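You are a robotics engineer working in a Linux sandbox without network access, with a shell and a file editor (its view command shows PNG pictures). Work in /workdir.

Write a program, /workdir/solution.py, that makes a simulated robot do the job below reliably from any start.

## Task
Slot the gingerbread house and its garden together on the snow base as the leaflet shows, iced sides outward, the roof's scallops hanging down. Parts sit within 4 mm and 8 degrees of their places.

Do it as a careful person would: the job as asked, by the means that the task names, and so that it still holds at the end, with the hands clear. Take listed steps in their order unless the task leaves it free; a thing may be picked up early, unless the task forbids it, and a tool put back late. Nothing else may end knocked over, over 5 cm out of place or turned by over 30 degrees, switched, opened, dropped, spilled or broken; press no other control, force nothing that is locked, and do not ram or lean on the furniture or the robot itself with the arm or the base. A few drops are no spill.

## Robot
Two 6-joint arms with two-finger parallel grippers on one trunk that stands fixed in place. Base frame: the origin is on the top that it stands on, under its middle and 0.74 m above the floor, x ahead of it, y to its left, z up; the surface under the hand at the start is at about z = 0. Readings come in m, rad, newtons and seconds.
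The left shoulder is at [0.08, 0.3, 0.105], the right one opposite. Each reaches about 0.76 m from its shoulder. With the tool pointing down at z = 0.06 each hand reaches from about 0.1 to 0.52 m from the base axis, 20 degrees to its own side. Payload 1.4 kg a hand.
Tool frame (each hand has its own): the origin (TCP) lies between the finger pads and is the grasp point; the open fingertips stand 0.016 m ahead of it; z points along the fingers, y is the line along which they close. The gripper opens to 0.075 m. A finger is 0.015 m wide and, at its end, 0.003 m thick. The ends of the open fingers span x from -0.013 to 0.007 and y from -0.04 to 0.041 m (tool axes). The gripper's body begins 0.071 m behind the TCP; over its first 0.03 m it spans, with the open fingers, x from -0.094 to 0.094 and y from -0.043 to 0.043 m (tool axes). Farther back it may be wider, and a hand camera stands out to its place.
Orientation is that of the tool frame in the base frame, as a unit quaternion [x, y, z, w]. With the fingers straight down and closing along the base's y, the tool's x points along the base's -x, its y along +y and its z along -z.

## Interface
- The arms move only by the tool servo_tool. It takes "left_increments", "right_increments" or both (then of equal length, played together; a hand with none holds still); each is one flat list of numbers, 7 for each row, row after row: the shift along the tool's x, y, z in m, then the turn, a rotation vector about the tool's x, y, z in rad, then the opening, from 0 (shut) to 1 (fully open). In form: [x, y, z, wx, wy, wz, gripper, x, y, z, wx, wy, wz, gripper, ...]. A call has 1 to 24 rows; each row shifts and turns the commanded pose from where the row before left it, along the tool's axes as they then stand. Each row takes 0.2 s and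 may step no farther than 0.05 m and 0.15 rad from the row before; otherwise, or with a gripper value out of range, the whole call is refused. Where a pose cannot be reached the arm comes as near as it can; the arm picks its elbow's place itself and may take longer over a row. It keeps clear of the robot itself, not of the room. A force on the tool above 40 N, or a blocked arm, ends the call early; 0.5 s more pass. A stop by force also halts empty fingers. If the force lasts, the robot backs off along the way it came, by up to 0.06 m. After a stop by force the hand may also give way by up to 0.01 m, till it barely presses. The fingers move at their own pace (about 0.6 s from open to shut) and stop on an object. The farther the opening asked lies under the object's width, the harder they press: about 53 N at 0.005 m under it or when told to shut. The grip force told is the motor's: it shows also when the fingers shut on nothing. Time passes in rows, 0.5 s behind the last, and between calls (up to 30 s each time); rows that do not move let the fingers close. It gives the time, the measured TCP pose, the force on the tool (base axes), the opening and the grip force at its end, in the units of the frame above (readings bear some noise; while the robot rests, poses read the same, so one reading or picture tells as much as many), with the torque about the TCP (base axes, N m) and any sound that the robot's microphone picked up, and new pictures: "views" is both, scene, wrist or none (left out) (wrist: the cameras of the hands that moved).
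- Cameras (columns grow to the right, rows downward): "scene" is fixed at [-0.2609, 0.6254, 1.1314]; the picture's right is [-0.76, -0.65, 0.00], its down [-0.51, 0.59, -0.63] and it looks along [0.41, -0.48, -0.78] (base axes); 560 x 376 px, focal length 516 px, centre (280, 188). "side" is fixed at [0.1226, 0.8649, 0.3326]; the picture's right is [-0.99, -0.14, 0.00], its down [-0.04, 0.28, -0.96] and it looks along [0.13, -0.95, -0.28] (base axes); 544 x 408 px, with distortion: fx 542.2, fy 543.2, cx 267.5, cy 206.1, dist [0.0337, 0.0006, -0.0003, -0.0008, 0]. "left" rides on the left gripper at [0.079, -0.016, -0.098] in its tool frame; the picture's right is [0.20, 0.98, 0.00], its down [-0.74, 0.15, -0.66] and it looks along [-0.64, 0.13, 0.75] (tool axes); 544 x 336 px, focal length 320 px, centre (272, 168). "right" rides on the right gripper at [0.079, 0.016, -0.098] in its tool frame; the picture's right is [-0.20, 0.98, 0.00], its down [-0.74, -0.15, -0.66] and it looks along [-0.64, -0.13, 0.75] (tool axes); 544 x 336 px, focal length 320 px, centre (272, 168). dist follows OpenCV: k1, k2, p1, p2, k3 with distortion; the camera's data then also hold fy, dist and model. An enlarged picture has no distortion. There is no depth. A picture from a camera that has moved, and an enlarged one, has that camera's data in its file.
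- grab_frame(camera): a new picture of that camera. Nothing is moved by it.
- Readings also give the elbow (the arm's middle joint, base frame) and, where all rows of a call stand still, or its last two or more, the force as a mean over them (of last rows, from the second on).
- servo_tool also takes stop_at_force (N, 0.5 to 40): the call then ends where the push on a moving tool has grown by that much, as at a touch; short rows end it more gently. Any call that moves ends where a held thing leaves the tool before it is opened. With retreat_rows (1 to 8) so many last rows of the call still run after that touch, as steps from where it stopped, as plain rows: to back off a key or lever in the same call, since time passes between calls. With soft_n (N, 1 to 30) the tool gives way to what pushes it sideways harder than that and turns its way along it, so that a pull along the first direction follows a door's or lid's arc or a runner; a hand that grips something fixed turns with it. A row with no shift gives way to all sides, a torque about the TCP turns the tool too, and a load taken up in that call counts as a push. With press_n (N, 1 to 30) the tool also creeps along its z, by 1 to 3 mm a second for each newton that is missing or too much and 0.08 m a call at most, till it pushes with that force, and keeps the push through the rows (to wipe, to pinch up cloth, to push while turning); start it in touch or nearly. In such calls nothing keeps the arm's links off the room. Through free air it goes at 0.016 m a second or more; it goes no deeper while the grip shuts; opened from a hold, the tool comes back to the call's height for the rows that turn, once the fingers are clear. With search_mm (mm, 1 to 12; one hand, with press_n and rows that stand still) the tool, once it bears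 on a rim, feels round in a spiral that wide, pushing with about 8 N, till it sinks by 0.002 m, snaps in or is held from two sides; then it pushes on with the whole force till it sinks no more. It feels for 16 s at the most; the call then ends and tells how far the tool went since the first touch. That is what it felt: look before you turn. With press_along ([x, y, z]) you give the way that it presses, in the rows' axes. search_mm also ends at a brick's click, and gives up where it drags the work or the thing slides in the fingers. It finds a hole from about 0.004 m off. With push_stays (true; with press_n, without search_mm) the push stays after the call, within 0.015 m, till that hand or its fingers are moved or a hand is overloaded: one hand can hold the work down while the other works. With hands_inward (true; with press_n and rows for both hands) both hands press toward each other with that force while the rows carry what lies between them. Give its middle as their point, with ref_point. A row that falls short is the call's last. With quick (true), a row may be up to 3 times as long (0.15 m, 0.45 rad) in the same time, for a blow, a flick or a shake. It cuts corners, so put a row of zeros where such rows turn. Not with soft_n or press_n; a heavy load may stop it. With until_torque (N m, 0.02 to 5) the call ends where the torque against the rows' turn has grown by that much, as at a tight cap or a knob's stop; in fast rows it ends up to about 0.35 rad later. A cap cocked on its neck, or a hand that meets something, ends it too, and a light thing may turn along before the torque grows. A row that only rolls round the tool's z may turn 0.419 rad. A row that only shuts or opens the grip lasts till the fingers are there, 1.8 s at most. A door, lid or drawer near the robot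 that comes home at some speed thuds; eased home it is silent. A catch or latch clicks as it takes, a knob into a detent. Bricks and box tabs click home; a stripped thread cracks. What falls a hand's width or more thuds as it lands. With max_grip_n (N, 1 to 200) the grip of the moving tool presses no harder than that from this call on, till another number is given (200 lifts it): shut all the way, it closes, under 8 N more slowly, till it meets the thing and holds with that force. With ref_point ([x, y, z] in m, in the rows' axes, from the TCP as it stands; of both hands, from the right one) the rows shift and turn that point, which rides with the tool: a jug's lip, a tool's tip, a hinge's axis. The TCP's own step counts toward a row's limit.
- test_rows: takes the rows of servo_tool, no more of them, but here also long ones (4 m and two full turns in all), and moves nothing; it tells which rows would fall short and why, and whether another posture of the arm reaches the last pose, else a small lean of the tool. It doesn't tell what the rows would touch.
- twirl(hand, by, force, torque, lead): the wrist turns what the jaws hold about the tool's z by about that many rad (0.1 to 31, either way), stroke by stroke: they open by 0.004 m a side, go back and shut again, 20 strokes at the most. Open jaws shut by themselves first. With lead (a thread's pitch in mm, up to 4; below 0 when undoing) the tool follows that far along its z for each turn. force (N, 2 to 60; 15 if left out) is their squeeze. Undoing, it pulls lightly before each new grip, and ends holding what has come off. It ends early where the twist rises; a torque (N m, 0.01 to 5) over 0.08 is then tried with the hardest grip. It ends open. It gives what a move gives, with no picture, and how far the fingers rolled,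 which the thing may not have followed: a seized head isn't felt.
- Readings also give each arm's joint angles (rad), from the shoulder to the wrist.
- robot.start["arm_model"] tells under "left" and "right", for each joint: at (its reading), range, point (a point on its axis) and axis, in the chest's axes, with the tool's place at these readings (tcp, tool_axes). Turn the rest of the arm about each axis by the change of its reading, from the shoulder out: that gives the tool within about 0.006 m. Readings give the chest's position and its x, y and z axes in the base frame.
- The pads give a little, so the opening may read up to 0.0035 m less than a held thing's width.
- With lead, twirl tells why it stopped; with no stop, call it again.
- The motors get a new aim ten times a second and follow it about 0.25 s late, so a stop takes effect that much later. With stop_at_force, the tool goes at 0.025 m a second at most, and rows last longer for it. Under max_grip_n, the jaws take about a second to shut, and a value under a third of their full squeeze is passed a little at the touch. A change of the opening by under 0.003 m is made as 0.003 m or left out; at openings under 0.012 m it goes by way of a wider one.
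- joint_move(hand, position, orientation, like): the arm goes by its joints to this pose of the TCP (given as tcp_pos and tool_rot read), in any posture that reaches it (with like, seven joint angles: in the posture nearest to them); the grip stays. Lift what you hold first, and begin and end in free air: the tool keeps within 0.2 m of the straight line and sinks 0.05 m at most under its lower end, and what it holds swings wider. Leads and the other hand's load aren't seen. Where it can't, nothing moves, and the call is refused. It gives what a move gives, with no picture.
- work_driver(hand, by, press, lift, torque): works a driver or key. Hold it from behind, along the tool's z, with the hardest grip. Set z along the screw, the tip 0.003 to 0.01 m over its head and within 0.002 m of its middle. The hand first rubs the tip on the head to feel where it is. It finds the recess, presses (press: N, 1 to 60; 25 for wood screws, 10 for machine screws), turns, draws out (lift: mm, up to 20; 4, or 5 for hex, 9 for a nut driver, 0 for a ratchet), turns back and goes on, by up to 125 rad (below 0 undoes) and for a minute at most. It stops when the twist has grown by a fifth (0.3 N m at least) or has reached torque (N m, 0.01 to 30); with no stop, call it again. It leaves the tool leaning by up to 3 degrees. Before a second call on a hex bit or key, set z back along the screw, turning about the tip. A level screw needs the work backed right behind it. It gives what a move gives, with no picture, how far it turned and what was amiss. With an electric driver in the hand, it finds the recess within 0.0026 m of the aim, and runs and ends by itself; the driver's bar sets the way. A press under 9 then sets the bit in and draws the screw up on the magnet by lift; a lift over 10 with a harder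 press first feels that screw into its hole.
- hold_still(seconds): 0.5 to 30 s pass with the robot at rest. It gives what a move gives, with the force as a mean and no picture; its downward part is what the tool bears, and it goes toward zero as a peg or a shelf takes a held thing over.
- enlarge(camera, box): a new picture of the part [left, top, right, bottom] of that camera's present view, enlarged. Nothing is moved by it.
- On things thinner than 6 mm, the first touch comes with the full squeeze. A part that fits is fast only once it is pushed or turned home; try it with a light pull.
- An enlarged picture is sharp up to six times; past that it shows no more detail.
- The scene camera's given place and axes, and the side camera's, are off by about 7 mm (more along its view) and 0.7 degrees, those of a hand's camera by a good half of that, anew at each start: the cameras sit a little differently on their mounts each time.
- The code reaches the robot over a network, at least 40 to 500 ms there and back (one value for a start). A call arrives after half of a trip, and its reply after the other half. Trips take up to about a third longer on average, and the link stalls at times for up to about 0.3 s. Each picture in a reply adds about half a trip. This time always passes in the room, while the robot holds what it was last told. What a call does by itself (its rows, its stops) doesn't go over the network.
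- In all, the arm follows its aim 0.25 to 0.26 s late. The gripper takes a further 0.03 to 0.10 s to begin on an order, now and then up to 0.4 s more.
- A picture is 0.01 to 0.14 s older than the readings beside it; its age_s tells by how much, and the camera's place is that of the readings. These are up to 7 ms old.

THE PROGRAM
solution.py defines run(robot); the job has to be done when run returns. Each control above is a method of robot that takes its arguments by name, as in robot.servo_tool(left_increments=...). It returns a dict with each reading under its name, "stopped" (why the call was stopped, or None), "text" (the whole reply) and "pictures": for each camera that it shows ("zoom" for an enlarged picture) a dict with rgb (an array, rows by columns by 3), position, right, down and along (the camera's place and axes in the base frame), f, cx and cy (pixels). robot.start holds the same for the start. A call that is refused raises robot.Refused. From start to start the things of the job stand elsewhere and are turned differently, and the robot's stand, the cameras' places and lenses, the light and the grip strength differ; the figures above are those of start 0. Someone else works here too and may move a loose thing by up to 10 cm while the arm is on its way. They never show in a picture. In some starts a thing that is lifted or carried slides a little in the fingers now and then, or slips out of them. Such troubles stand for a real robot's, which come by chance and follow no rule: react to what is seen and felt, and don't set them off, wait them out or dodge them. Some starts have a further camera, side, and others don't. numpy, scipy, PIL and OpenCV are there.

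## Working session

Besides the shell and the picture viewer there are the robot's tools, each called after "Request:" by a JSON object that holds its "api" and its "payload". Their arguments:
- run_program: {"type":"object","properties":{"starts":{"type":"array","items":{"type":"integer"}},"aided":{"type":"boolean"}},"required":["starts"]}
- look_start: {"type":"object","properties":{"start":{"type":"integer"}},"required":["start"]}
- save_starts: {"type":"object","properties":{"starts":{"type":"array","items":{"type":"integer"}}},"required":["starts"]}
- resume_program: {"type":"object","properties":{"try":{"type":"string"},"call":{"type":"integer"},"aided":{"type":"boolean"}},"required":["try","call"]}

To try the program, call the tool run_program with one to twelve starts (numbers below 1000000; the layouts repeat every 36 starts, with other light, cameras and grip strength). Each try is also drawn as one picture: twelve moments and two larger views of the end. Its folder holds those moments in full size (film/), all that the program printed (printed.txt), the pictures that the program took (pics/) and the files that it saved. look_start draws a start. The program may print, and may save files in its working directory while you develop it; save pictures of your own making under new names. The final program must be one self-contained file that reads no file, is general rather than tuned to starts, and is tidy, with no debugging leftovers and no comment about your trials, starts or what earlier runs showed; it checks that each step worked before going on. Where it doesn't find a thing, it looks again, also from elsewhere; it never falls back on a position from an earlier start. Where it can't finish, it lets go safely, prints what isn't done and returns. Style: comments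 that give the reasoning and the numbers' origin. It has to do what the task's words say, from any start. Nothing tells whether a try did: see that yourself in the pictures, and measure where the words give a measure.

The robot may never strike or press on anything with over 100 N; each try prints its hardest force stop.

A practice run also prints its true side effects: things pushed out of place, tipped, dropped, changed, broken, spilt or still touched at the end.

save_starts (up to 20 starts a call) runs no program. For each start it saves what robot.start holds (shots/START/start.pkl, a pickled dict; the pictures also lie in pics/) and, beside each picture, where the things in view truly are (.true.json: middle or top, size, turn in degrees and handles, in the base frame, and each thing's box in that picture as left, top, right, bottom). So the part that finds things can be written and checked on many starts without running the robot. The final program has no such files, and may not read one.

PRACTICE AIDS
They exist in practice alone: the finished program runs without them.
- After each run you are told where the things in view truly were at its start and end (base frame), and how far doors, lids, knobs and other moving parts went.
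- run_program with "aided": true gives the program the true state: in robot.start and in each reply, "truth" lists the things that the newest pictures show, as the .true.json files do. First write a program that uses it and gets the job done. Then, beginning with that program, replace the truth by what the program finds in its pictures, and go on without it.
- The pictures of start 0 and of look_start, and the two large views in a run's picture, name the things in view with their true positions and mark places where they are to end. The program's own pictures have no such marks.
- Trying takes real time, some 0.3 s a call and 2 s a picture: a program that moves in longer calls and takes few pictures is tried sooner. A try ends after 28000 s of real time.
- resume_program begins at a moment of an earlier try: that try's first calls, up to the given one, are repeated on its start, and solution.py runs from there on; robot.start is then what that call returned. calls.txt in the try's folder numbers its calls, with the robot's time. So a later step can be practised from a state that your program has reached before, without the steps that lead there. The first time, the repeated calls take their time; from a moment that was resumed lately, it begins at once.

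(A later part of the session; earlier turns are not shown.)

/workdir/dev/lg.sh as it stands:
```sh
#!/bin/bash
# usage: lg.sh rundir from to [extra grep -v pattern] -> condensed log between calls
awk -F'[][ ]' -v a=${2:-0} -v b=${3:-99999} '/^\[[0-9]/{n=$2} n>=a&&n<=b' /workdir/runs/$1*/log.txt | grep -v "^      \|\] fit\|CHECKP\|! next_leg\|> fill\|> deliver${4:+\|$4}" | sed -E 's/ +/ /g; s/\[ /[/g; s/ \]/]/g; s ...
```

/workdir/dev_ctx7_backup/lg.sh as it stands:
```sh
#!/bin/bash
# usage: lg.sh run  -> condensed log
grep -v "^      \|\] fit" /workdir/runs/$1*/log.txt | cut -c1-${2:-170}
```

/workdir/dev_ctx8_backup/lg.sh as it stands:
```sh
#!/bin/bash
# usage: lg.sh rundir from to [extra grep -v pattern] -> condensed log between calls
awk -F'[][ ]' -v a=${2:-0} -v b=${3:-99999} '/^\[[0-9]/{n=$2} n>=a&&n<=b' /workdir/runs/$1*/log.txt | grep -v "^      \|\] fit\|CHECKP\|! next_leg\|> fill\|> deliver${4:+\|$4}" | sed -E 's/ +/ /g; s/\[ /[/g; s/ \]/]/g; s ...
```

Request:
{"api": "run_program", "payload": {"starts": [0,2,16,1,4,5]}}

```text
start 0: the program ran to its end; ended at 1660 s after 1065 calls; force stops 0; side effects: gb stick0 is still touched; picture: runs/051_start0/film.png
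truly, at the start (base frame, m): gingerbread side wall middle [0.24, 0.25, 0.047], turned -90.0 degrees; gingerbread side wall middle [0.31, 0.25, 0.047], turned -90.0 degrees; gingerbread door gable middle [0.4, -0.2, 0.071], turned -90.0 degrees; gingerbread window gable middle [0.475, -0.2, 0.071], turned -90.0 degrees; gingerbread roof panel middle [0.39, 0.25, 0.045], turned -90.0 degrees; gingerbread roof panel middle [0.465, 0.25, 0.045], turned -90.0 degrees; gingerbread ridge strip middle [0.3, 0.392, 0.026], turned -90.0 degrees; gingerbread chimney middle [0.29, -0.421, 0.01], turned -2.0 degrees; gumdrop middle [0.371, -0.233, 0.02], turned -55.0 degrees; peppermint stick middle [0.385, -0.345, 0.042], turned -90.0 degrees; gingerbread fence middle [0.24, -0.155, 0.03], turned -90.0 degrees; gumdrop middle [0.486, -0.354, 0.02], turned -74.0 degrees; peppermint stick middle [0.455, -0.345, 0.042], turned -90.0 degrees; gingerbread fence middle [0.24, -0.245, 0.03], turned -90.0 degrees; gingerbread fir tree middle [0.32, -0.155, 0.05], turned -90.0 degrees; gingerbread man middle [0.32, -0.24, 0.047], turned -90.0 degrees
truly, at the end (base frame, m): gingerbread side wall middle [0.394, -0.019, 0.052], turned 0.0 degrees; gingerbread side wall middle [0.394, 0.071, 0.052], turned 180.0 degrees; gingerbread door gable middle [0.342, 0.026, 0.086], turned -90.0 degrees; gingerbread window gable middle [0.446, 0.026, 0.086], turned 90.0 degrees; gingerbread roof panel middle [0.394, 0.067, 0.106], turned 180.0 degrees; gingerbread roof panel middle [0.394, -0.014, 0.106], turned 0.0 degrees; gingerbread ridge strip middle [0.393, 0.027, 0.14], turned -90.0 degrees; gingerbread chimney middle [0.29, -0.421, 0.01], turned -2.0 degrees; gumdrop middle [0.424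, 0.027, 0.152], turned 150.0 degrees; peppermint stick middle [0.386, -0.337, 0.069], turned -88.0 degrees; gingerbread fence middle [0.24, -0.155, 0.03], turned -90.0 degrees; gumdrop middle [0.363, 0.028, 0.152], turned 85.0 degrees; peppermint stick middle [0.455, -0.345, 0.042], turned -90.0 degrees; gingerbread fence middle [0.24, -0.245, 0.03], turned -90.0 degrees; gingerbread fir tree middle [0.32, -0.155, 0.05], turned -90.0 degrees; gingerbread man middle [0.32, -0.24, 0.047], turned -90.0 degrees
chimney: no part was found that a hand can take there
left stick: stopped in row 4 (right hand): the held thing left the tool; the commanded pose is now the measured one
CAP

start 2: the program ran to its end; ended at 2212 s after 1134 calls; force stops 0; side effects: gb fence1 broken; picture: runs/051_start2/film.png
truly, at the start (base frame, m): gingerbread side wall middle [0.19, 0.15, 0.047], turned -90.0 degrees; gingerbread side wall middle [0.26, 0.15, 0.047], turned -90.0 degrees; gingerbread door gable middle [0.35, -0.3, 0.071], turned -90.0 degrees; gingerbread window gable middle [0.429, -0.293, 0.071], turned -90.0 degrees; gingerbread roof panel middle [0.34, 0.15, 0.045], turned -90.0 degrees; gingerbread roof panel middle [0.415, 0.15, 0.045], turned -90.0 degrees; gingerbread ridge strip middle [0.25, 0.292, 0.026], turned -90.0 degrees; gingerbread chimney middle [0.285, -0.472, 0.027], turned -79.0 degrees; gumdrop middle [0.238, -0.348, 0.02], turned -142.0 degrees; peppermint stick middle [0.335, -0.445, 0.042], turned -90.0 degrees; gingerbread fence middle [0.19, -0.255, 0.03], turned -90.0 degrees; gumdrop middle [0.302, -0.287, 0.02], turned -14.0 degrees; peppermint stick middle [0.405, -0.445, 0.042], turned -90.0 degrees; gingerbread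 fence middle [0.19, -0.345, 0.03], turned -90.0 degrees; gingerbread fir tree middle [0.27, -0.255, 0.05], turned -90.0 degrees; gingerbread man middle [0.27, -0.34, 0.047], turned -90.0 degrees
truly, at the end (base frame, m): gingerbread side wall middle [0.345, -0.029, 0.052], turned 180.0 degrees; gingerbread side wall middle [0.345, -0.119, 0.052], turned 0.0 degrees; gingerbread door gable middle [0.292, -0.074, 0.086], turned -90.0 degrees; gingerbread window gable middle [0.396, -0.074, 0.086], turned 90.0 degrees; gingerbread roof panel middle [0.344, -0.033, 0.106], turned -180.0 degrees; gingerbread roof panel middle [0.344, -0.115, 0.106], turned 0.0 degrees; gingerbread ridge strip middle [0.346, -0.074, 0.14], turned -90.0 degrees; gingerbread chimney middle [0.346, -0.075, 0.159], turned -90.0 degrees; gumdrop middle [0.315, -0.074, 0.152], turned 168.0 degrees; peppermint stick middle [0.252, -0.049, 0.047], turned -164.0 degrees; gingerbread fence middle [0.187, -0.015, 0.035], turned -90.0 degrees; gumdrop middle [0.377, -0.074, 0.152], turned 3.0 degrees; peppermint stick middle [0.251, -0.102, 0.047], turned -165.0 degrees; gingerbread fence middle [7.397, -2.85, -60.722], turned -90.0 degrees; gingerbread fir tree middle [0.237, -0.003, 0.055], turned -90.0 degrees; gingerbread man middle [0.238, -0.147, 0.052], turned -90.0 degrees
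left fence: the fence is not where it should be
right fence: no part was found that a hand can take there
right fence: no part was found that a hand can take there
right fence: no part was found that a hand can take there
Not done: right fence

start 16: the program ran to its end; ended at 2017 s after 1269 calls; force stops 0; side effects: none; picture: runs/051_start16/film.png
truly, at the start (base frame, m): gingerbread side wall middle [0.24, 0.3, 0.047], turned -90.0 degrees; gingerbread side wall middle [0.31, 0.3, 0.047], turned -90.0 degrees; gingerbread door gable middle [0.4, -0.15, 0.071], turned -90.0 degrees; gingerbread window gable middle [0.475, -0.15, 0.071], turned -90.0 degrees; gingerbread roof panel middle [0.39, 0.3, 0.045], turned -90.0 degrees; gingerbread roof panel middle [0.465, 0.3, 0.045], turned -90.0 degrees; gingerbread ridge strip middle [0.3, 0.442, 0.026], turned -90.0 degrees; gingerbread chimney middle [0.183, -0.124, 0.01], turned 86.0 degrees; gumdrop middle [0.49, -0.354, 0.011], turned 12.0 degrees; peppermint stick middle [0.385, -0.295, 0.042], turned -90.0 degrees; gingerbread fence middle [0.24, -0.105, 0.03], turned -90.0 degrees; gumdrop middle [0.363, -0.247, 0.02], turned -12.0 degrees; peppermint stick middle [0.455, -0.295, 0.042], turned -90.0 degrees; gingerbread fence middle [0.24, -0.195, 0.03], turned -90.0 degrees; gingerbread fir tree middle [0.32, -0.105, 0.05], turned -90.0 degrees; gingerbread man middle [0.32, -0.19, 0.047], turned -90.0 degrees
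truly, at the end (base frame, m): gingerbread side wall middle [0.396, 0.03, 0.052], turned 0.0 degrees; gingerbread side wall middle [0.396, 0.121, 0.052], turned -180.0 degrees; gingerbread door gable middle [0.345, 0.076, 0.086], turned -90.0 degrees; gingerbread window gable middle [0.449, 0.076, 0.086], turned 90.0 degrees; gingerbread roof panel middle [0.398, 0.117, 0.106], turned -180.0 degrees; gingerbread roof panel middle [0.397, 0.035, 0.106], turned 0.0 degrees; gingerbread ridge strip middle [0.4, 0.076, 0.14], turned -90.0 degrees; gingerbread chimney middle [0.4, 0.075, 0.159], turned -91.0 degrees; gumdrop middle [0.369, 0.076, 0.152], turned 79.0 degrees; peppermint stick middle [0.302, 0.049, 0.047], turned -180.0 degrees; gingerbread fence middle [0.238, 0.015, 0.035], turned -90.0 degrees; gumdrop middle [0.431, 0.076, 0.152], turned -33.0 degrees; peppermint stick middle [0.302, 0.101, 0.047], turned -28.0 degrees; gingerbread fence middle [0.238, 0.134, 0.035], turned -90.0 degrees; gingerbread fir tree middle [0.288, 0.147, 0.055], turned -90.0 degrees; gingerbread man middle [0.288, 0.003, 0.052], turned -90.0 degrees
right fence: out of reach
chimney: the hand is held up
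chimney: the hand is held up
chimney: the hand is held up
chimney: the hand is held up
chimney: the hand is held up
chimney: the hand is held up
chimney: the hand is held up
chimney: the hand is held up
front gumdrop: no part was found that a hand can take there
chimney: the hand is held up
chimney: the hand is held up
chimney: the hand is held up
chimney: the hand is held up
chimney: the hand is held up
chimney: the hand is held up
chimney: the hand is held up
chimney: the hand is held up
Not done: front gumdrop, chimney

start 1: the program ran to its end; ended at 2696 s after 1320 calls; force stops 0; side effects: gb chimney broken; picture: runs/051_start1/film.png
truly, at the start (base frame, m): gingerbread side wall middle [0.24, 0.25, 0.047], turned -90.0 degrees; gingerbread side wall middle [0.31, 0.25, 0.047], turned -90.0 degrees; gingerbread door gable middle [0.4, -0.2, 0.071], turned -90.0 degrees; gingerbread window gable middle [0.475, -0.2, 0.071], turned -90.0 degrees; gingerbread roof panel middle [0.39, 0.25, 0.045], turned -90.0 degrees; gingerbread roof panel middle [0.465, 0.25, 0.045], turned -90.0 degrees; gingerbread ridge strip middle [0.3, 0.392, 0.026], turned -90.0 degrees; gingerbread chimney middle [0.22, -0.331, 0.027], turned 45.0 degrees; gumdrop middle [0.278, -0.219, 0.02], turned -85.0 degrees; peppermint stick middle [0.385, -0.345, 0.042], turned -90.0 degrees; gingerbread fence middle [0.24, -0.155, 0.03], turned -90.0 degrees; gumdrop middle [0.367, -0.204, 0.02], turned 131.0 degrees; peppermint stick middle [0.455, -0.345, 0.042], turned -90.0 degrees; gingerbread fence middle [0.24, -0.245, 0.03], turned -90.0 degrees; gingerbread fir tree middle [0.32, -0.155, 0.05], turned -90.0 degrees; gingerbread man middle [0.32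, -0.24, 0.047], turned -90.0 degrees
truly, at the end (base frame, m): gingerbread side wall middle [0.395, -0.019, 0.052], turned 0.0 degrees; gingerbread side wall middle [0.395, 0.071, 0.052], turned -180.0 degrees; gingerbread door gable middle [0.343, 0.026, 0.086], turned -90.0 degrees; gingerbread window gable middle [0.447, 0.026, 0.086], turned 90.0 degrees; gingerbread roof panel middle [0.395, 0.067, 0.106], turned -180.0 degrees; gingerbread roof panel middle [0.395, -0.015, 0.106], turned 0.0 degrees; gingerbread ridge strip middle [0.396, 0.027, 0.14], turned -90.0 degrees; gingerbread chimney middle [7.436, -0.75, -60.729], turned -2.0 degrees; gumdrop middle [0.364, 0.027, 0.152], turned -36.0 degrees; peppermint stick middle [0.302, 0.051, 0.047], turned -15.0 degrees; gingerbread fence middle [0.238, 0.085, 0.035], turned -90.0 degrees; gumdrop middle [0.427, 0.027, 0.152], turned -98.0 degrees; peppermint stick middle [0.302, -0.001, 0.047], turned -180.0 degrees; gingerbread fence middle [0.238, -0.035, 0.035], turned -90.0 degrees; gingerbread fir tree middle [0.287, 0.097, 0.055], turned -90.0 degrees; gingerbread man middle [0.288, -0.047, 0.052], turned -90.0 degrees
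front gumdrop: no free way
chimney: the chimney is not where it should be
chimney: no part was found that a hand can take there
chimney: no part was found that a hand can take there
chimney: no part was found that a hand can take there
Not done: chimney

start 4: the program ran to its end; ended at 1701 s after 1022 calls; force stops 0; side effects: none; picture: runs/051_start4/film.png
truly, at the start (base frame, m): gingerbread side wall middle [0.24, 0.25, 0.047], turned -90.0 degrees; gingerbread side wall middle [0.31, 0.25, 0.047], turned -90.0 degrees; gingerbread door gable middle [0.4, -0.2, 0.071], turned -90.0 degrees; gingerbread window gable middle [0.475, -0.2, 0.071], turned -90.0 degrees; gingerbread roof panel middle [0.39, 0.25, 0.045], turned -90.0 degrees; gingerbread roof panel middle [0.465, 0.25, 0.045], turned -90.0 degrees; gingerbread ridge strip middle [0.3, 0.392, 0.026], turned -90.0 degrees; gingerbread chimney middle [0.276, -0.197, 0.027], turned 73.0 degrees; gumdrop middle [0.372, -0.219, 0.02], turned -154.0 degrees; peppermint stick middle [0.385, -0.345, 0.042], turned -90.0 degrees; gingerbread fence middle [0.24, -0.155, 0.03], turned -90.0 degrees; gumdrop middle [0.291, -0.29, 0.02], turned -116.0 degrees; peppermint stick middle [0.455, -0.345, 0.042], turned -90.0 degrees; gingerbread fence middle [0.24, -0.245, 0.03], turned -90.0 degrees; gingerbread fir tree middle [0.32, -0.155, 0.05], turned -90.0 degrees; gingerbread man middle [0.32, -0.24, 0.047], turned -90.0 degrees
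truly, at the end (base frame, m): gingerbread side wall middle [0.394, -0.019, 0.052], turned 0.0 degrees; gingerbread side wall middle [0.395, 0.071, 0.052], turned 180.0 degrees; gingerbread door gable middle [0.342, 0.026, 0.086], turned -90.0 degrees; gingerbread window gable middle [0.447, 0.026, 0.086], turned 90.0 degrees; gingerbread roof panel middle [0.395, 0.067, 0.106], turned 180.0 degrees; gingerbread roof panel middle [0.394, -0.015, 0.106], turned 0.0 degrees; gingerbread ridge strip middle [0.394, 0.027, 0.14], turned -90.0 degrees; gingerbread chimney middle [0.394, 0.027, 0.159], turned 92.0 degrees; gumdrop middle [0.363, 0.027, 0.152], turned -148.0 degrees; peppermint stick middle [0.301, 0.051, 0.047], turned -15.0 degrees; gingerbread fence middle [0.238, 0.085, 0.035], turned -90.0 degrees; gumdrop middle [0.425, 0.026, 0.152], turned -105.0 degrees; peppermint stick middle [0.302, -0.001, 0.047], turned -171.0 degrees; gingerbread fence middle [0.238, -0.036, 0.035], turned -90.0 degrees; gingerbread fir tree middle [0.288, 0.096, 0.055], turned -90.0 degrees; gingerbread man middle [0.288, -0.047, 0.052], turned -90.0 degrees
The house and its garden stand.

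start 5: the program ran to its end; ended at 1931 s after 1191 calls; force stops 0; side effects: none; picture: runs/051_start5/film.png
truly, at the start (base frame, m): gingerbread side wall middle [0.24, 0.25, 0.047], turned -90.0 degrees; gingerbread side wall middle [0.31, 0.25, 0.047], turned -90.0 degrees; gingerbread door gable middle [0.4, -0.2, 0.071], turned -90.0 degrees; gingerbread window gable middle [0.475, -0.2, 0.071], turned -90.0 degrees; gingerbread roof panel middle [0.39, 0.25, 0.045], turned -90.0 degrees; gingerbread roof panel middle [0.465, 0.25, 0.045], turned -90.0 degrees; gingerbread ridge strip middle [0.3, 0.392, 0.026], turned -90.0 degrees; gingerbread chimney middle [0.47, -0.305, 0.027], turned -108.0 degrees; gumdrop middle [0.344, -0.333, 0.02], turned 160.0 degrees; peppermint stick middle [0.385, -0.345, 0.042], turned -90.0 degrees; gingerbread fence middle [0.24, -0.155, 0.03], turned -90.0 degrees; gumdrop middle [0.293, -0.24, 0.02], turned -97.0 degrees; peppermint stick middle [0.455, -0.345, 0.042], turned -90.0 degrees; gingerbread fence middle [0.24, -0.245, 0.03], turned -90.0 degrees; gingerbread fir tree middle [0.32, -0.155, 0.05], turned -90.0 degrees; gingerbread man middle [0.32, -0.24, 0.047], turned -90.0 degrees
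truly, at the end (base frame, m): gingerbread side wall middle [0.395, -0.02, 0.052], turned 0.0 degrees; gingerbread side wall middle [0.395, 0.07, 0.052], turned -180.0 degrees; gingerbread door gable middle [0.342, 0.025, 0.086], turned -90.0 degrees; gingerbread window gable middle [0.446, 0.025, 0.086], turned 90.0 degrees; gingerbread roof panel middle [0.395, 0.066, 0.106], turned -180.0 degrees; gingerbread roof panel middle [0.395, -0.016, 0.106], turned 0.0 degrees; gingerbread ridge strip middle [0.394, 0.026, 0.14], turned -90.0 degrees; gingerbread chimney middle [0.395, 0.027, 0.159], turned 180.0 degrees; gumdrop middle [0.424, 0.026, 0.152], turned 81.0 degrees; peppermint stick middle [0.302, -0.001, 0.047], turned -166.0 degrees; gingerbread fence middle [0.238, 0.085, 0.035], turned -90.0 degrees; gumdrop middle [0.363, 0.026, 0.152], turned 82.0 degrees; peppermint stick middle [0.302, 0.051, 0.047], turned -30.0 degrees; gingerbread fence middle [0.238, -0.035, 0.035], turned -90.0 degrees; gingerbread fir tree middle [0.288, 0.096, 0.055], turned -90.0 degrees; gingerbread man middle [0.288, -0.047, 0.052], turned -90.0 degrees
front gumdrop: the gumdrop is not where it should be
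front gumdrop: the part has moved
The house and its garden stand.
```

View /workdir/runs/051_start4/film.png

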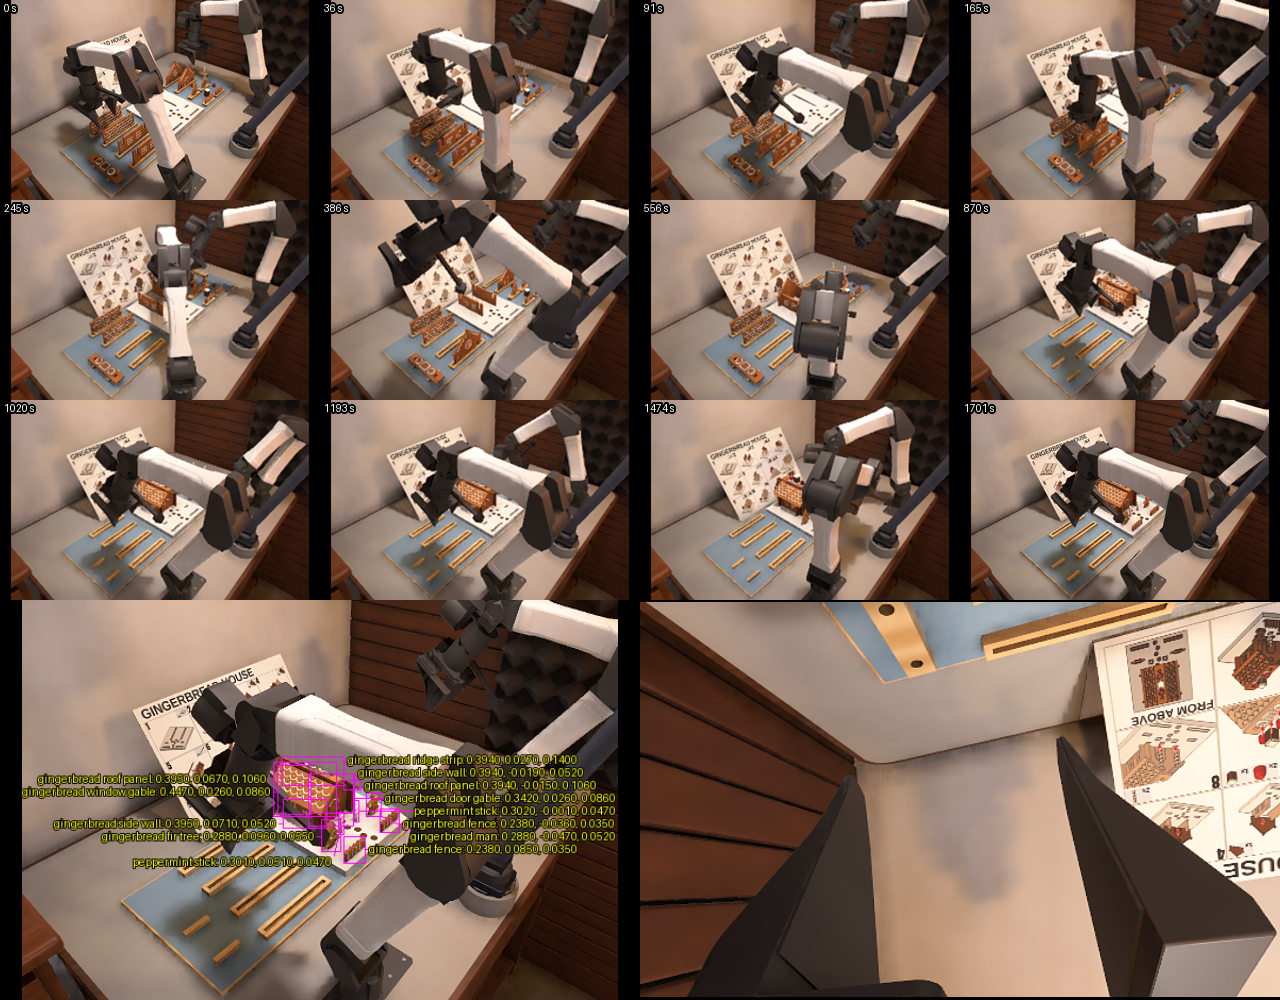

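```bash
cd /workdir; for s in 0 2 16 1 4 5; do head -1 runs/051_start$s/log.txt; grep "=====\|END" runs/051_start$s/log.txt | tr '\n' ';' | sed 's/=====//g; s/  / /g'; echo; done; grep -c SEATJUMP runs/051*/log.txt; grep -h WARN runs/051*/log.txt | sort | uniq -c | head -5
```

```text
[0 0] {'OPENBLAS_NUM_THREADS': '1', 'OMP_NUM_THREADS': '1'} 2
[41 73] left wall;[115 259] right wall;[166 354] window gable;[282 575] door gable;[344 696] left roof;[436 906] right roof;[484 1000] ridge;[533 1085] back gumdrop;[636 1243] front gumdrop;[735 1412] chimney;[735 1414] left stick;[1067 2018] END cpu 171;
[0 0] {'OPENBLAS_NUM_THREADS': '1', 'OMP_NUM_THREADS': '1'} 2
[41 78] left wall;[107 250] right wall;[167 355] window gable;[230 472] door gable;[301 605] left roof;[342 685] right roof;[399 805] ridge;[483 960] back gumdrop;[545 1072] front gumdrop;[602 1165] chimney;[670 1281] left stick;[709 1353] right stick;[751 1441] tree;[794 1536] man;[845 1662] left fence;[940 1888] right fence;[1018 2144] right fence;[1071 2295] right fence;[1134 2471] END cpu 439;
[0 0] {'OPENBLAS_NUM_THREADS': '1', 'OMP_NUM_THREADS': '1'} 2
[42 76] left wall;[118 238] right wall;[165 314] window gable;[269 501] door gable;[339 616] left roof;[400 762] right roof;[452 853] ridge;[504 943] back gumdrop;[598 1109] front gumdrop;[710 1288] chimney;[750 1347] left stick;[799 1427] right stick;[847 1511] tree;[908 1641] man;[963 1734] left fence;[1008 1803] right fence;[1080 1945] chimney;[1178 2064] front gumdrop;[1178 2071] chimney;[1269 2183] END cpu 238;
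[0 0] {'OPENBLAS_NUM_THREADS': '1', 'OMP_NUM_THREADS': '1'} 2
[41 79] left wall;[108 269] right wall;[158 372] window gable;[291 678] door gable;[356 832] left roof;[449 1058] right roof;[490 1136] ridge;[546 1244] back gumdrop;[651 1460] front gumdrop;[762 1737] chimney;[960 2190] left stick;[1006 2283] right stick;[1056 2387] tree;[1111 2510] man;[1159 2613] left fence;[1209 2724] right fence;[1284 2866] chimney;[1301 2902] chimney;[1320 2944] END cpu 344;
[0 1] {'OPENBLAS_NUM_THREADS': '1', 'OMP_NUM_THREADS': '1'} 2
[42 83] left wall;[105 257] right wall;[169 374] window gable;[274 578] door gable;[333 692] left roof;[436 931] right roof;[475 1022] ridge;[525 1123] back gumdrop;[568 1202] front gumdrop;[665 1348] chimney;[718 1441] left stick;[763 1537] right stick;[810 1628] tree;[852 1722] man;[907 1834] left fence;[955 1921] right fence;[1022 2044] END cpu 205;
[0 0] {'OPENBLAS_NUM_THREADS': '1', 'OMP_NUM_THREADS': '1'} 2
[43 74] left wall;[118 246] right wall;[161 320] window gable;[266 525] door gable;[330 642] left roof;[427 849] right roof;[471 927] ridge;[521 1039] back gumdrop;[664 1262] front gumdrop;[799 1490] chimney;[865 1625] left stick;[914 1703] right stick;[971 1791] tree;[1028 1896] man;[1086 2004] left fence;[1128 2068] right fence;[1191 2183] END cpu 233;
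runs/051_start0/log.txt:1
runs/051_start1/log.txt:0
runs/051_start16/log.txt:1
runs/051_start2/log.txt:1
runs/051_start4/log.txt:0
runs/051_start5/log.txt:0
      1 [56 128] WARN Gimbal lock detected. Setting third angle to zero since it is not possible to uniquely determine all angles. 1573
      1 [63 152] WARN Gimbal lock detected. Setting third angle to zero since it is not possible to uniquely determine all angles. 1577
      1 [63 168] WARN Gimbal lock detected. Setting third angle to zero since it is not possible to uniquely determine all angles. 1577
      1 [856 1682] WARN Gimbal lock detected. Setting third angle to zero since it is not possible to uniquely determine all angles. 1573
      1 [919 2051] WARN Gimbal lock detected. Setting third angle to zero since it is not possible to uniquely determine all angles. 1573
```

```bash
cd /workdir; dev/lg.sh 051_start16 335 760 "> dip\|> approach\|> bring\|spot\|polish" | cut -c1-140 | head -90; grep -n "^      \(door\|window\|ridge\)" runs/051_start16/log.txt | awk '{print $1,$2,$3,$5,$6,$7,$8,$9,$10,$11}' | sed -n '28,200p' | awk 'NR%9<2' | cut -c1-80 | head -30
```

```text
339 > inspect (3) left tcp [341.3 61. 148.4] [-179.1 46.1 90.9] open 20.9 F0.1 
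339 ===== left roof
339 > next_leg (0) left roof left [390. 250. 12.] [0. 0. 0.] -> left roof [395. 89.6 82.2] [0. 45. -90.] grasp [-0. 2.5 42.1] [-180. 30. -90
354 > pinch (1) left tcp [387.6 253.6 52.6] [-172.5 30.2 -86.4] open 6.9 F6.6 6.60
355 SLIDEMISS 5.2 left roof [-0.3 -0.2 -3.]
355 > take (7) left tcp [380.8 254.1 71.7] [-173.6 30.4 -86.9] open 6.9 F6.9 
363 > look (3) l tips [-3.8 -2.4 17.4 -3.8 -3.3 15.9] rot [0.2 0.8 -0.5] F6.8 f[-2.1 2.9 -0.3] 
368 > look (3) l tips [1. -0.1 5.9 1. 0.1 5.] rot [-0.1 0.5 0.1] F7.1 f[-0.1 1.2 -1.2] 
381 > look (3) l tips [-0.3 0.2 5.6 -0.3 0.9 3.7] rot [-0.2 1. 0.4] F6.9 f[0.3 -1.2 0.7] 
395 > look (3) l tips [-0.6 -0.3 2.4 -0.6 1. -0.6] rot [0.1 1.6 0.7] F6.6 f[-4.1 3. 1.6] 
395 > insert (32) l tips [-0.6 -0.3 2.4 -0.6 1. -0.6] rot [0.1 1.6 0.7] F6.6 f[-4.1 3. 1.6] True
400 > inspect (3) left tcp [365.6 25.7 142.2] [140.6 33.5 161.1] open 20.9 F0.0 
400 ===== right roof
400 > next_leg (0) right roof left [465. 250. 12.] [0. 0. 0.] -> right roof [395. -39.6 82.2] [-0. 45. 90.] grasp [0. 1.8 60.8] [180. 15. 90
418 > pinch (1) left tcp [463.8 251.6 71.8] [-179.7 15. 90.] open 6.9 F6.8 6.80
419 SLIDEMISS 4.0 left roof [-5.8 0.2 -2.6]
419 > take (10) left tcp [461.3 251.6 91.6] [-178.9 15. 90.4] open 6.9 F6.4 
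426 > look (3) l tips [-2.3 2. 7.2 -2.3 1.4 8.3] rot [1.1 0.6 0.3] F6.8 f[-0.8 1.1 0.7] 
434 > look (3) l tips [0.3 2.7 4.3 0.3 1.9 4.7] rot [0.6 0.2 0.4] F7.1 f[-0.1 0.3 -0.2] 
442 > look (3) l tips [0.8 -0.2 7.1 0.8 -0.2 6.9] rot [-0.1 -0.1 -0.] F6.5 f[-1. -0.9 -0.1] 
447 > look (3) l tips [-0.2 0.2 -0.1 -0.2 0.3 1.3] rot [0.2 0.7 -0.1] F6.9 f[-1.7 1.1 1.2] 
447 > insert (21) l tips [-0.2 0.2 -0.1 -0.2 0.3 1.3] rot [0.2 0.7 -0.1] F6.9 f[-1.7 1.1 1.2] True
452 > inspect (3) left tcp [386.6 25. 147.2] [-134. 8.7 -170.] open 20.9 F0.0 
452 ===== ridge
452 > next_leg (0) ridge left [300. 392. 19.] [0. 0. 0.] -> ridge [395. 25. 133.3] [0. 0. 0.] grasp [-3.4 0. 16.6] [180. 15. 180.] w36
462 > pinch (1) left tcp [298. 393.8 36.6] [179.6 15.5 179.7] open 36.0 F0.8 0.80
464 > pinch (1) left tcp [297.8 393.7 36.4] [179.6 15.5 179.7] open 35.7 F4.3 4.30
465 > take (8) left tcp [295.6 392.7 48.4] [179.7 15.1 179.9] open 35.7 F4.3 
473 > look (3) l tips [0.3 -1. 26.3 0.3 -1.1 25.9] rot [-0.3 0.2 -0.1] F4.4 f[-3.7 3.4 -3.2] 
481 > look (3) l tips [-0.2 -1. 16.1 -0.2 -1. 15.4] rot [0.1 0.4 -0.] F4.1 f[1.4 -2.3 0.8] 
490 > look (3) l tips [-0.8 0.3 16. -0.8 0.5 15.1] rot [0.4 0.5 0.1] F4.5 f[-1.2 -0.6 -1.5] 
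495 > look (3) l tips [0.7 -0.7 5.6 0.7 -0.6 2.2] rot [1.2 1.9 0.] F4.3 f[-2.4 0.5 0.6] 
499 > look (3) l tips [0.3 -0.1 0.1 0.3 0.2 1.7] rot [0.2 -0.9 0.2] F4.6 f[5.3 -3.2 3.] 
499 > insert (26) l tips [0.3 -0.1 0.1 0.3 0.2 1.7] rot [0.2 -0.9 0.2] F4.6 f[5.3 -3.2 3.] True
504 > inspect (3) left tcp [383.1 24.9 176.] [-177.6 19.6 -179.5] open 49.7 F0.0 
504 ===== back gumdrop
504 > next_leg (0) back gumdrop right [362.7 -297.5 8.2] [0. 0. 96.9] -> rest [245. -340. 9.] [0. 0. 45.] grasp [0. 0. 25.] [180. 0. 75.] w1
520 > pinch (1) right tcp [363.5 -297. 32.6] [179.9 0.5 171.8] open 16.8 F2.6 2.60
521 > take (7) right tcp [361.9 -298.5 44.2] [-179.9 0.1 171.5] open 16.8 F2.0 
528 SEATJUMP 90 [1.1 -0.1 0. 0.1 -52. 0.] share 0.71
528 > look (3) r tips [-1.4 -0.3 14. -1.4 -0.3 14.] rot [-2.8 -1.2 -0.] F1.7 f[2.5 -0.3 0.3] 
533 > look (3) r tips [-1.3 -0.8 5.6 -1.3 -0.8 5.6] rot [-0.5 0.3 0.] F2.1 f[-0.3 0.9 -0.5] 
537 > look (3) r tips [2.9 -0.8 5.2 2.9 -0.8 5.2] rot [-0.7 -0.7 -0.1] F2.4 f[0.3 0.3 0.3] 
543 > look (3) r tips [-1.2 0.1 -1.6 -1.2 0.1 -1.6] rot [-1. 1.1 -0.3] F1.9 f[-1.9 -0.6 3.4] 
543 > insert (15) r tips [-1.2 0.1 -1.6 -1.2 0.1 -1.6] rot [-1. 1.1 -0.3] F1.9 f[-1.9 -0.6 3.4] True
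545 > next_leg (0) back gumdrop right [245. -340. 9.] [0. 0. 45.] -> back gumdrop [426. 25. 141.3] [0. 0. 0.] grasp [0. 9.2 21.2] [-180. -45
553 SLIDEMISS 5.4 right None [-2.6 3. 4.2]
561 > pinch (1) right tcp [237. -331.4 29.5] [-179.8 -44.8 -47.5] open 16.8 F1.1 1.10
563 > pinch (1) right tcp [235.2 -333.6 30.2] [179.4 -44.9 -47.3] open 16.8 F0.6 0.60
565 > pinch (1) right tcp [235. -334. 30.4] [179.4 -45. -47.4] open 16.2 F3.1 3.10
566 > take (14) right tcp [235.3 -333.5 45.] [179.6 -45. -47.5] open 16.2 F3.4 
574 > look (3) r tips [1. 0.4 18.1 1. 0.4 18.1] rot [-0.5 -0.2 0.1] F3.2 f[-0.4 -2. -0.7] 
575 SLIDEMISS 5.3 right gumdrop [3.4 6.9 1.8]
582 > look (3) r tips [-0.7 -1.7 11.3 -0.7 -1.7 11.3] rot [-0.4 0.1 0.2] F3.1 f[1.3 1.5 0.5] 
589 > look (3) r tips [-0.4 -0.7 12.2 -0.4 -0.7 12.2] rot [-0. -0.1 0.1] F3.4 f[0.4 1.8 1.1] 
593 > look (3) r tips [-0.1 -0.3 -0.7 -0.1 -0.3 -0.7] rot [-1.2 1.3 -0.] F3.1 f[-2.5 -5.1 -0.9] 
593 > insert (19) r tips [-0.1 -0.3 -0.7 -0.1 -0.3 -0.7] rot [-1.2 1.3 -0.] F3.1 f[-2.5 -5.1 -0.9] True
595 SLIDEMISS 5.1 right None [3.5 6.6 1.8]
598 > inspect (3) right tcp [399.2 33.2 175.7] [-175.6 -43.8 -18.2] open 32.3 F0.0 
598 ===== front gumdrop
598 > next_leg (0) front gumdrop right [489.5 -404.2 -0.9] [0.1 -0.1 -49.4] -> rest [280. -200. 9.] [0. 0. 45.] grasp [0. -0. 25.] [180. 0. 
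603 > likeness (0) gumdrop [489.5 -404.2 -0.9] [0.1 -0.1 -49.4] 0.37
615 > pinch (1) right tcp [488.7 -404.3 25.2] [179.9 0.1 -94.5] open 17.4 F0.0 0.00
617 > pinch (1) right tcp [488.1 -404.2 24.9] [179.8 0.1 -94.6] open 16.7 F1.5 1.50
619 > pinch (1) right tcp [488.2 -404.2 25.1] [179.8 0.2 -94.6] open 16.2 F3.8 3.80
620 SLIDEMISS 5.1 right gumdrop [-1. 0.2 -2.1]
620 > take (14) right tcp [485.5 -403.7 34.8] [179.1 0.3 -94.5] open 16.2 F3.9 
630 > look (3) r tips [-3.7 0.2 9.8 -3.7 0.2 9.8] rot [0.1 1.1 -0.5] F4.4 f[-0.5 -0.8 0.3] 
636 > look (3) r tips [-2. -0.2 8.7 -2. -0.2 8.7] rot [0.3 0.1 0.] F4.5 f[-0.2 0.7 -0.4] 
642 > look (3) r tips [2.4 1.6 8.7 2.4 1.6 8.7] rot [0.7 -0.9 -0.] F4.1 f[-1.8 -0.3 -0.1] 
646 > look (3) r tips [-0.5 -0.7 -0.8 -0.5 -0.7 -0.8] rot [-0.8 0.8 -0.] F4.0 f[-2.6 -1.7 2.] 
646 > insert (16) r tips [-0.5 -0.7 -0.8 -0.5 -0.7 -0.8] rot [-0.8 0.8 -0.] F4.0 f[-2.6 -1.7 2.] True
648 > next_leg (0) front gumdrop left [280. -200. 9.] [0. 0. 45.] -> front gumdrop [364. 25. 141.3] [0. 0. 0.] grasp [2.4 2.4 24.6] [180. 15
667 > pinch (1) left tcp [278.7 -195.4 33.5] [179.8 14.6 100.] open 17.1 F1.6 1.60
669 > pinch (1) left tcp [278.8 -196. 34.] [179.8 14.7 100.] open 16.5 F1.1 1.10
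671 > pinch (1) left tcp [278.9 -196.2 34.3] [179.8 14.8 99.9] open 16.7 F1.4 1.40
673 > pinch (1) left tcp [278.7 -196.1 34.2] [179.8 14.8 100.] open 16.4 F4.0 4.00
674 > take (16) left tcp [278.5 -196.5 48.9] [179.8 14.9 100.2] open 16.4 F3.6 
680 > look (3) l tips [-2.9 -0.1 19.1 -2.9 -0.1 19.1] rot [-0. 0.2 -0.3] F3.9 f[4. -3. 3.] 
687 > look (3) l tips [-0.2 -0.5 12.2 -0.2 -0.5 12.2] rot [-0. -0.1 0.] F3.9 f[1.1 -0.9 -0.6] 
693 > look (3) l tips [-1. 0.6 12.2 -1. 0.6 12.2] rot [0.2 -0. -0.2] F3.8 f[0.9 -1. -0.1] 
697 > look (3) l tips [0.1 -0.1 -0.2 0.1 -0.1 -0.2] rot [1.4 1.6 -0.2] F3.2 f[-1.2 1.5 1.9] 
697 > insert (17) l tips [0.1 -0.1 -0.2 0.1 -0.1 -0.2] rot [1.4 1.6 -0.2] F3.2 f[-1.2 1.5 1.9] True
710 > confirm (8) front gumdrop [365.1 25.6 139.5] [-0.1 0.8 0.1] 
710 > inspect (11) left tcp [322.9 39.5 213.7] [156.5 -12. 73.7] open 32.3 F0.0 
710 ===== chimney
710 > next_leg (0) chimney left [202.5 -175.2 10.1] [-45.5 89.5 131.2] -> chimney [395. 25. 141.3] [0. 0. 0.] grasp [-10.4 0. 32.] [-180. 60
719 > pinch (1) left tcp [169.7 -173.7 19.4] [179.9 -30. -3.8] open 19.9 F3.2 3.20
721 > pinch (1) left tcp [169.7 -173.8 20.] [179.9 -30.1 -3.7] open 19.7 F5.4 5.40
722 > take (6) left tcp [170.1 -172.7 30.5] [-178.9 -30. -4.4] open 19.7 F5.8 
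241: door 0.76 [341.4 26.1 27.8] [-0.1 0. -0.2] sd
283: window 0.50 [445.7 24.1 27.1] [ -0.2 -0.5 179.6]
284: door 0.64 [341.5 26. 27.6] [-0. 0.5 0.4] sd
319: door 0.43 [341.7 26.4 27.5] [ 0. 0.5 -0.3]
324: window 0.64 [445.2 25.3 27.7] [ 0.1 -0.7 179.1]
349: door 0.57 [341.7 26.2 27.4] [-0.1 -0.2 -0.2] sd
353: ridge 0.66 [393.5 25. 149.5] [ 0.1 0.4 -0.3]
366: door 0.46 [341.8 26.2 27.4] [-0.1 -0.1 -0.3] sd
369: ridge 0.67 [394.1 26.1 134.1] [ 0.4 -0.7 -0.1]
431: ridge 0.59 [394.2 25.9 133.9] [-0.3 0.2 -0.2] sd
436: ridge 0.61 [394.3 25.8 134. ] [-0.3 0.3 -0.2]
535: ridge 0.56 [395.8 25.8 133.5] [-0.2 -0.3 -0. ]
539: ridge 0.56 [395.8 25.7 133.5] [-0.2 -0.3 -0. ]
```

```bash
cd /workdir; awk -F'[][ ]' '/^\[[0-9]/{n=$2} /^      (door|window|ridge|chimney|gumdrop)/&&n>=490{print n,$0}' runs/051_start16/log.txt | sed -E 's/ +/ /g' | cut -c1-70 | awk '$2=="ridge"||$2=="door"||$2=="window"' | tr '\n' ';' | cut -c1-2500; echo; dev/lg.sh 051_start16 722 760 "> dip\|> approach\|> bring"| cut -c1-140 | head -20;  dev/lg.sh 051_start16 1050 1110 "> dip\|> bring"| cut -c1-140 | head -50
```

```text
490 ridge 0.68 at [392.9 26.6 149.5] [ 0.5 0.5 -0.3] sd [0.1 0.1 0.1 2;490 window 0.35 at [445.4 25.4 27.7] [ 0.2 -0.3 179.2] sd [0.6 0.3 0.2;490 door 0.36 at [341.8 26.2 27.3] [-0.1 -0.1 -0.3] sd [0.5 0.5 0.3 3.;495 ridge 0.68 at [394.4 25.7 137.8] [ 1.3 1.8 -0.2] sd [0.1 0.1 0.1 2;495 window 0.51 at [445.3 25.5 27.7] [ 0.2 -0.3 179.2] sd [0.7 0.4 0.2;495 door 0.46 at [341.8 26.2 27.4] [-0.1 -0.1 -0.3] sd [0.5 0.4 0.2 3.;499 ridge 0.67 at [394.1 26.1 134.1] [ 0.4 -0.7 -0.1] sd [0.1 0.1 0.1 ;499 window 0.60 at [445.4 25.6 27.7] [ 0.2 -0.3 179.2] sd [0.7 0.3 0.2;499 door 0.62 at [341.8 26.2 27.4] [-0. -0.2 -0.3] sd [0.5 0.4 0.2 3.5;504 ridge 0.75 at [394.1 26.1 133.4] [-0.5 -0.2 -0.1] sd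 [0.1 0.1 0.1 ;504 window 0.53 at [445.4 25.4 27.7] [ 0.1 -0.3 179.2] sd [0.7 0.4 0.2;504 door 0.60 at [341.7 26.1 27.4] [-0.1 -0.2 -0.2] sd [0.5 0.4 0.2 3.;574 ridge 0.60 at [394.4 25.7 133.8] [-0.2 0.1 -0. ] sd [0.1 0.1 0.1 2;582 ridge 0.58 at [394.2 26. 134. ] [-0.3 0.3 -0.3] sd [0.1 0.1 0.1 3.;589 ridge 0.59 at [394.2 25.9 133.9] [-0.3 0.2 -0.2] sd [0.1 0.1 0.1 2;593 ridge 0.61 at [394.3 25.8 134. ] [-0.3 0.3 -0.2] sd [0.1 0.1 0.1 2;598 ridge 0.69 at [394.4 25.9 133.5] [-0.4 -0. -0.2] sd [0.1 0.1 0.1 2;680 ridge 0.59 at [395.9 26.2 133.3] [-0. 0. 0.2] sd [0.1 0.1 0.1 2.8 ;687 ridge 0.57 at [395.9 26. 133.3] [-0.1 0.1 0.2] sd [0.1 0.1 0.1 2.7;693 ridge 0.58 at [395.9 26.2 133.3] [-0.1 0.1 0.5] sd [0.1 0.1 0.1 2.;697 ridge 0.52 at [396. 26.3 133.3] [-0. 0.1 0.5] sd [0.1 0.1 0.1 2.7 ;702 ridge 0.61 at [395.8 25.8 133.4] [-0.2 0. 0.1] sd [0.1 0.1 0.1 2.6;731 ridge 0.56 at [395.9 25.8 133.5] [-0.2 -0.3 -0.2] sd [0.1 0.2 0.1 ;738 ridge 0.56 at [395.8 25.8 133.5] [-0.2 -0.3 -0. ] sd [0.1 0.2 0.1 ;741 ridge 0.56 at [395.8 25.7 133.5] [-0.2 -0.3 -0. ] sd [0.1 0.2 0.1 ;745 ridge 0.54 at [395.7 25.8 133.5] [-0.2 -0.2 0.2] sd [0.1 0.2 0.1 2;750 ridge 0.53 at [395.9 25.6 133.5] [-0.3 -0.2 0.1] sd [0.1 0.2 0.1 3;

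722 > take (6) left tcp [170.1 -172.7 30.5] [-178.9 -30. -4.4] open 19.7 F5.8 
731 > look (3) l tips [-1.2 0.1 13.5 -1.4 0.1 13.7] rot [0.4 1. 0.5] F5.1 f[-0.4 -0.2 1.6] 
732 SLIDEMISS 4.1 left chimney [2.3 -3.6 1.3]
738 > look (3) l tips [-0.2 0.6 11.7 -0.2 0.6 11.8] rot [0.2 0.2 0.1] F5.2 f[-1.5 0.5 -0.3] 
741 > look (3) l tips [-0.2 0.6 11.7 -0.3 0.6 11.8] rot [0.2 0.1 0.2] F5.2 f[-1.5 0.5 -0.3] 
745 > look (3) l tips [0.9 -0.4 -2.3 0.9 -0.4 -1.6] rot [1.7 1.8 -0.] F5.3 f[-0.9 1. 1.5] 
745 > insert (14) l tips [0.9 -0.4 -2.3 0.9 -0.4 -1.6] rot [1.7 1.8 -0.] F5.3 f[-0.9 1. 1.5] True
750 > inspect (3) left tcp [365.9 22.5 183.2] [175.8 57.7 176.1] open 33.7 F0.0 
750 ===== left stick
750 > next_leg (0) left stick right [455. -345. 12.] [0. 0. 0.] -> left stick [302. 51. 17.] [0. 0. 0.] grasp [-0.8 2.9 47.2] [180. -30. -75
1052 > inspect (3) right tcp [237.4 -35.7 79.4] [179.9 0.2 -89.9] open 20.9 F0.2 
1072 polish 176 fence 0.59 x1 [238.2 -35.5 17.5] [0. -1.2 -0.4]
1072 polish 177 fence 0.66 x1 [237.5 84.2 17.6] [0. 0.5 -0.5]
1072 polish 178 man 0.69 x1 [286.9 -46.7 17.4] [1.2 0.7 0.4]
1072 polish 179 tree 0.68 x1 [287.4 97.4 17.1] [-0.1 -0. -1.]
1072 polish 180 stick 0.67 x1 [301.4 -0.8 17.1] [0.5 0.1 0.6]
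1072 polish 181 stick 0.81 x1 [301.6 50.6 16.7] [0.3 -0.3 -0.2]
1072 polish 182 chimney 0.69 x2 [398.8 25.5 139.7] [0.3 0.3 -1.]
1080 polish 185 chimney 0.66 x1 [400.2 25.2 138.9] [-0.1 -2.2 -0.7]
1080 > confirm (8) chimney 
1080 polish 186 gumdrop 0.64 x1 [367.1 25.8 139.5] [-0.1 1.3 0.1]
1080 polish 187 gumdrop 0.26 x2 [426. 25.8 139.9] [-1. -0.6 -0.2]
1080 > likeness (0) gumdrop [426. 25.8 139.9] [-1. -0.6 -0.2] 0.14
1080 polish 188 ridge 0.63 x1 [398.2 25.7 133.6] [-0.3 -0.1 -0.2]
1080 polish 189 roof 0.79 x1 [395.8 -38.6 83.3] [-0.3 44.6 89.5]
1080 polish 190 roof 0.84 x2 [397.1 90.3 83.2] [0.3 44.9 -89.6]
1080 polish 191 door 0.69 x1 [342. 25.8 27.3] [-0.1 1.1 0.]
1080 polish 192 window 0.35 x2 [445.4 25.4 27.7] [0.1 -0.3 179.2]
1080 > likeness (0) window [445.4 25.4 27.7] [0.1 -0.3 179.2] -0.00
1080 polish 193 wall 0.29 x2 [394.3 -19.9 17.1] [-0.1 1.9 89.8]
1080 > likeness (0) wall [394.3 -19.9 17.1] [-0.1 1.9 89.8] 0.16
1080 polish 194 wall 0.51 x2 [395.4 70. 17.1] [-0.1 -0.6 -90.1]
1080 > review (28) 
1080 ===== chimney
1080 > next_leg (0) chimney left [400.2 25.2 138.9] [-0.1 -2.2 -0.7] -> chimney [395. 25. 141.3] [0. 0. 0.] grasp [-6. 0. 36.4] [180. 30. 18
1086 > approach (6) left tcp [388.1 23.5 201.7] [179.9 32.8 178.2] open 34.4 F0.1 
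1087 SLIDEMISS 10.0 left None [0. -1.2 2.3]
1087 ! take Stopped ['the hand is held up']
1089 SLIDEMISS 14.2 left None [-0.3 1.5 -2.4]
1089 PRINT chimney: the hand is held up
1089 > next_leg (0) chimney left [402.6 24.9 139.1] [-0.1 -2.1 -1.4] -> chimney [395. 25. 141.3] [0. 0. 0.] grasp [-6. 0. 36.4] [180. 30. 18
1095 > approach (6) left tcp [388.7 21.7 203.4] [-179.6 32.8 179.2] open 34.4 F0.3 
1096 SLIDEMISS 14.7 left None [1.4 -2.3 2.2]
1096 ! take Stopped ['the hand is held up']
1098 SLIDEMISS 13.9 left None [-0.3 2. -3.4]
1098 PRINT chimney: the hand is held up
1098 > next_leg (0) chimney left [402.6 25.1 139.2] [-0.2 -2. -0.6] -> chimney [395. 25. 141.3] [0. 0. 0.] grasp [-6. 0. 36.4] [-180. 30. -1
1104 > approach (6) left tcp [387.9 23.7 203.6] [-179.7 32.9 179.6] open 34.4 F0.0 
1105 SLIDEMISS 8.8 left None [0.1 -0.9 2.4]
1105 ! take Stopped ['the hand is held up']
1107 SLIDEMISS 11.6 left None [-0.5 2.1 -2.8]
1107 PRINT chimney: the hand is held up
1107 > next_leg (0) chimney left [402.4 25.1 139.2] [-0.2 -2. -0.4] -> chimney [395. 25. 141.3] [0. 0. 0.] grasp [-6. 0. 36.4] [-180. 30. -1
```

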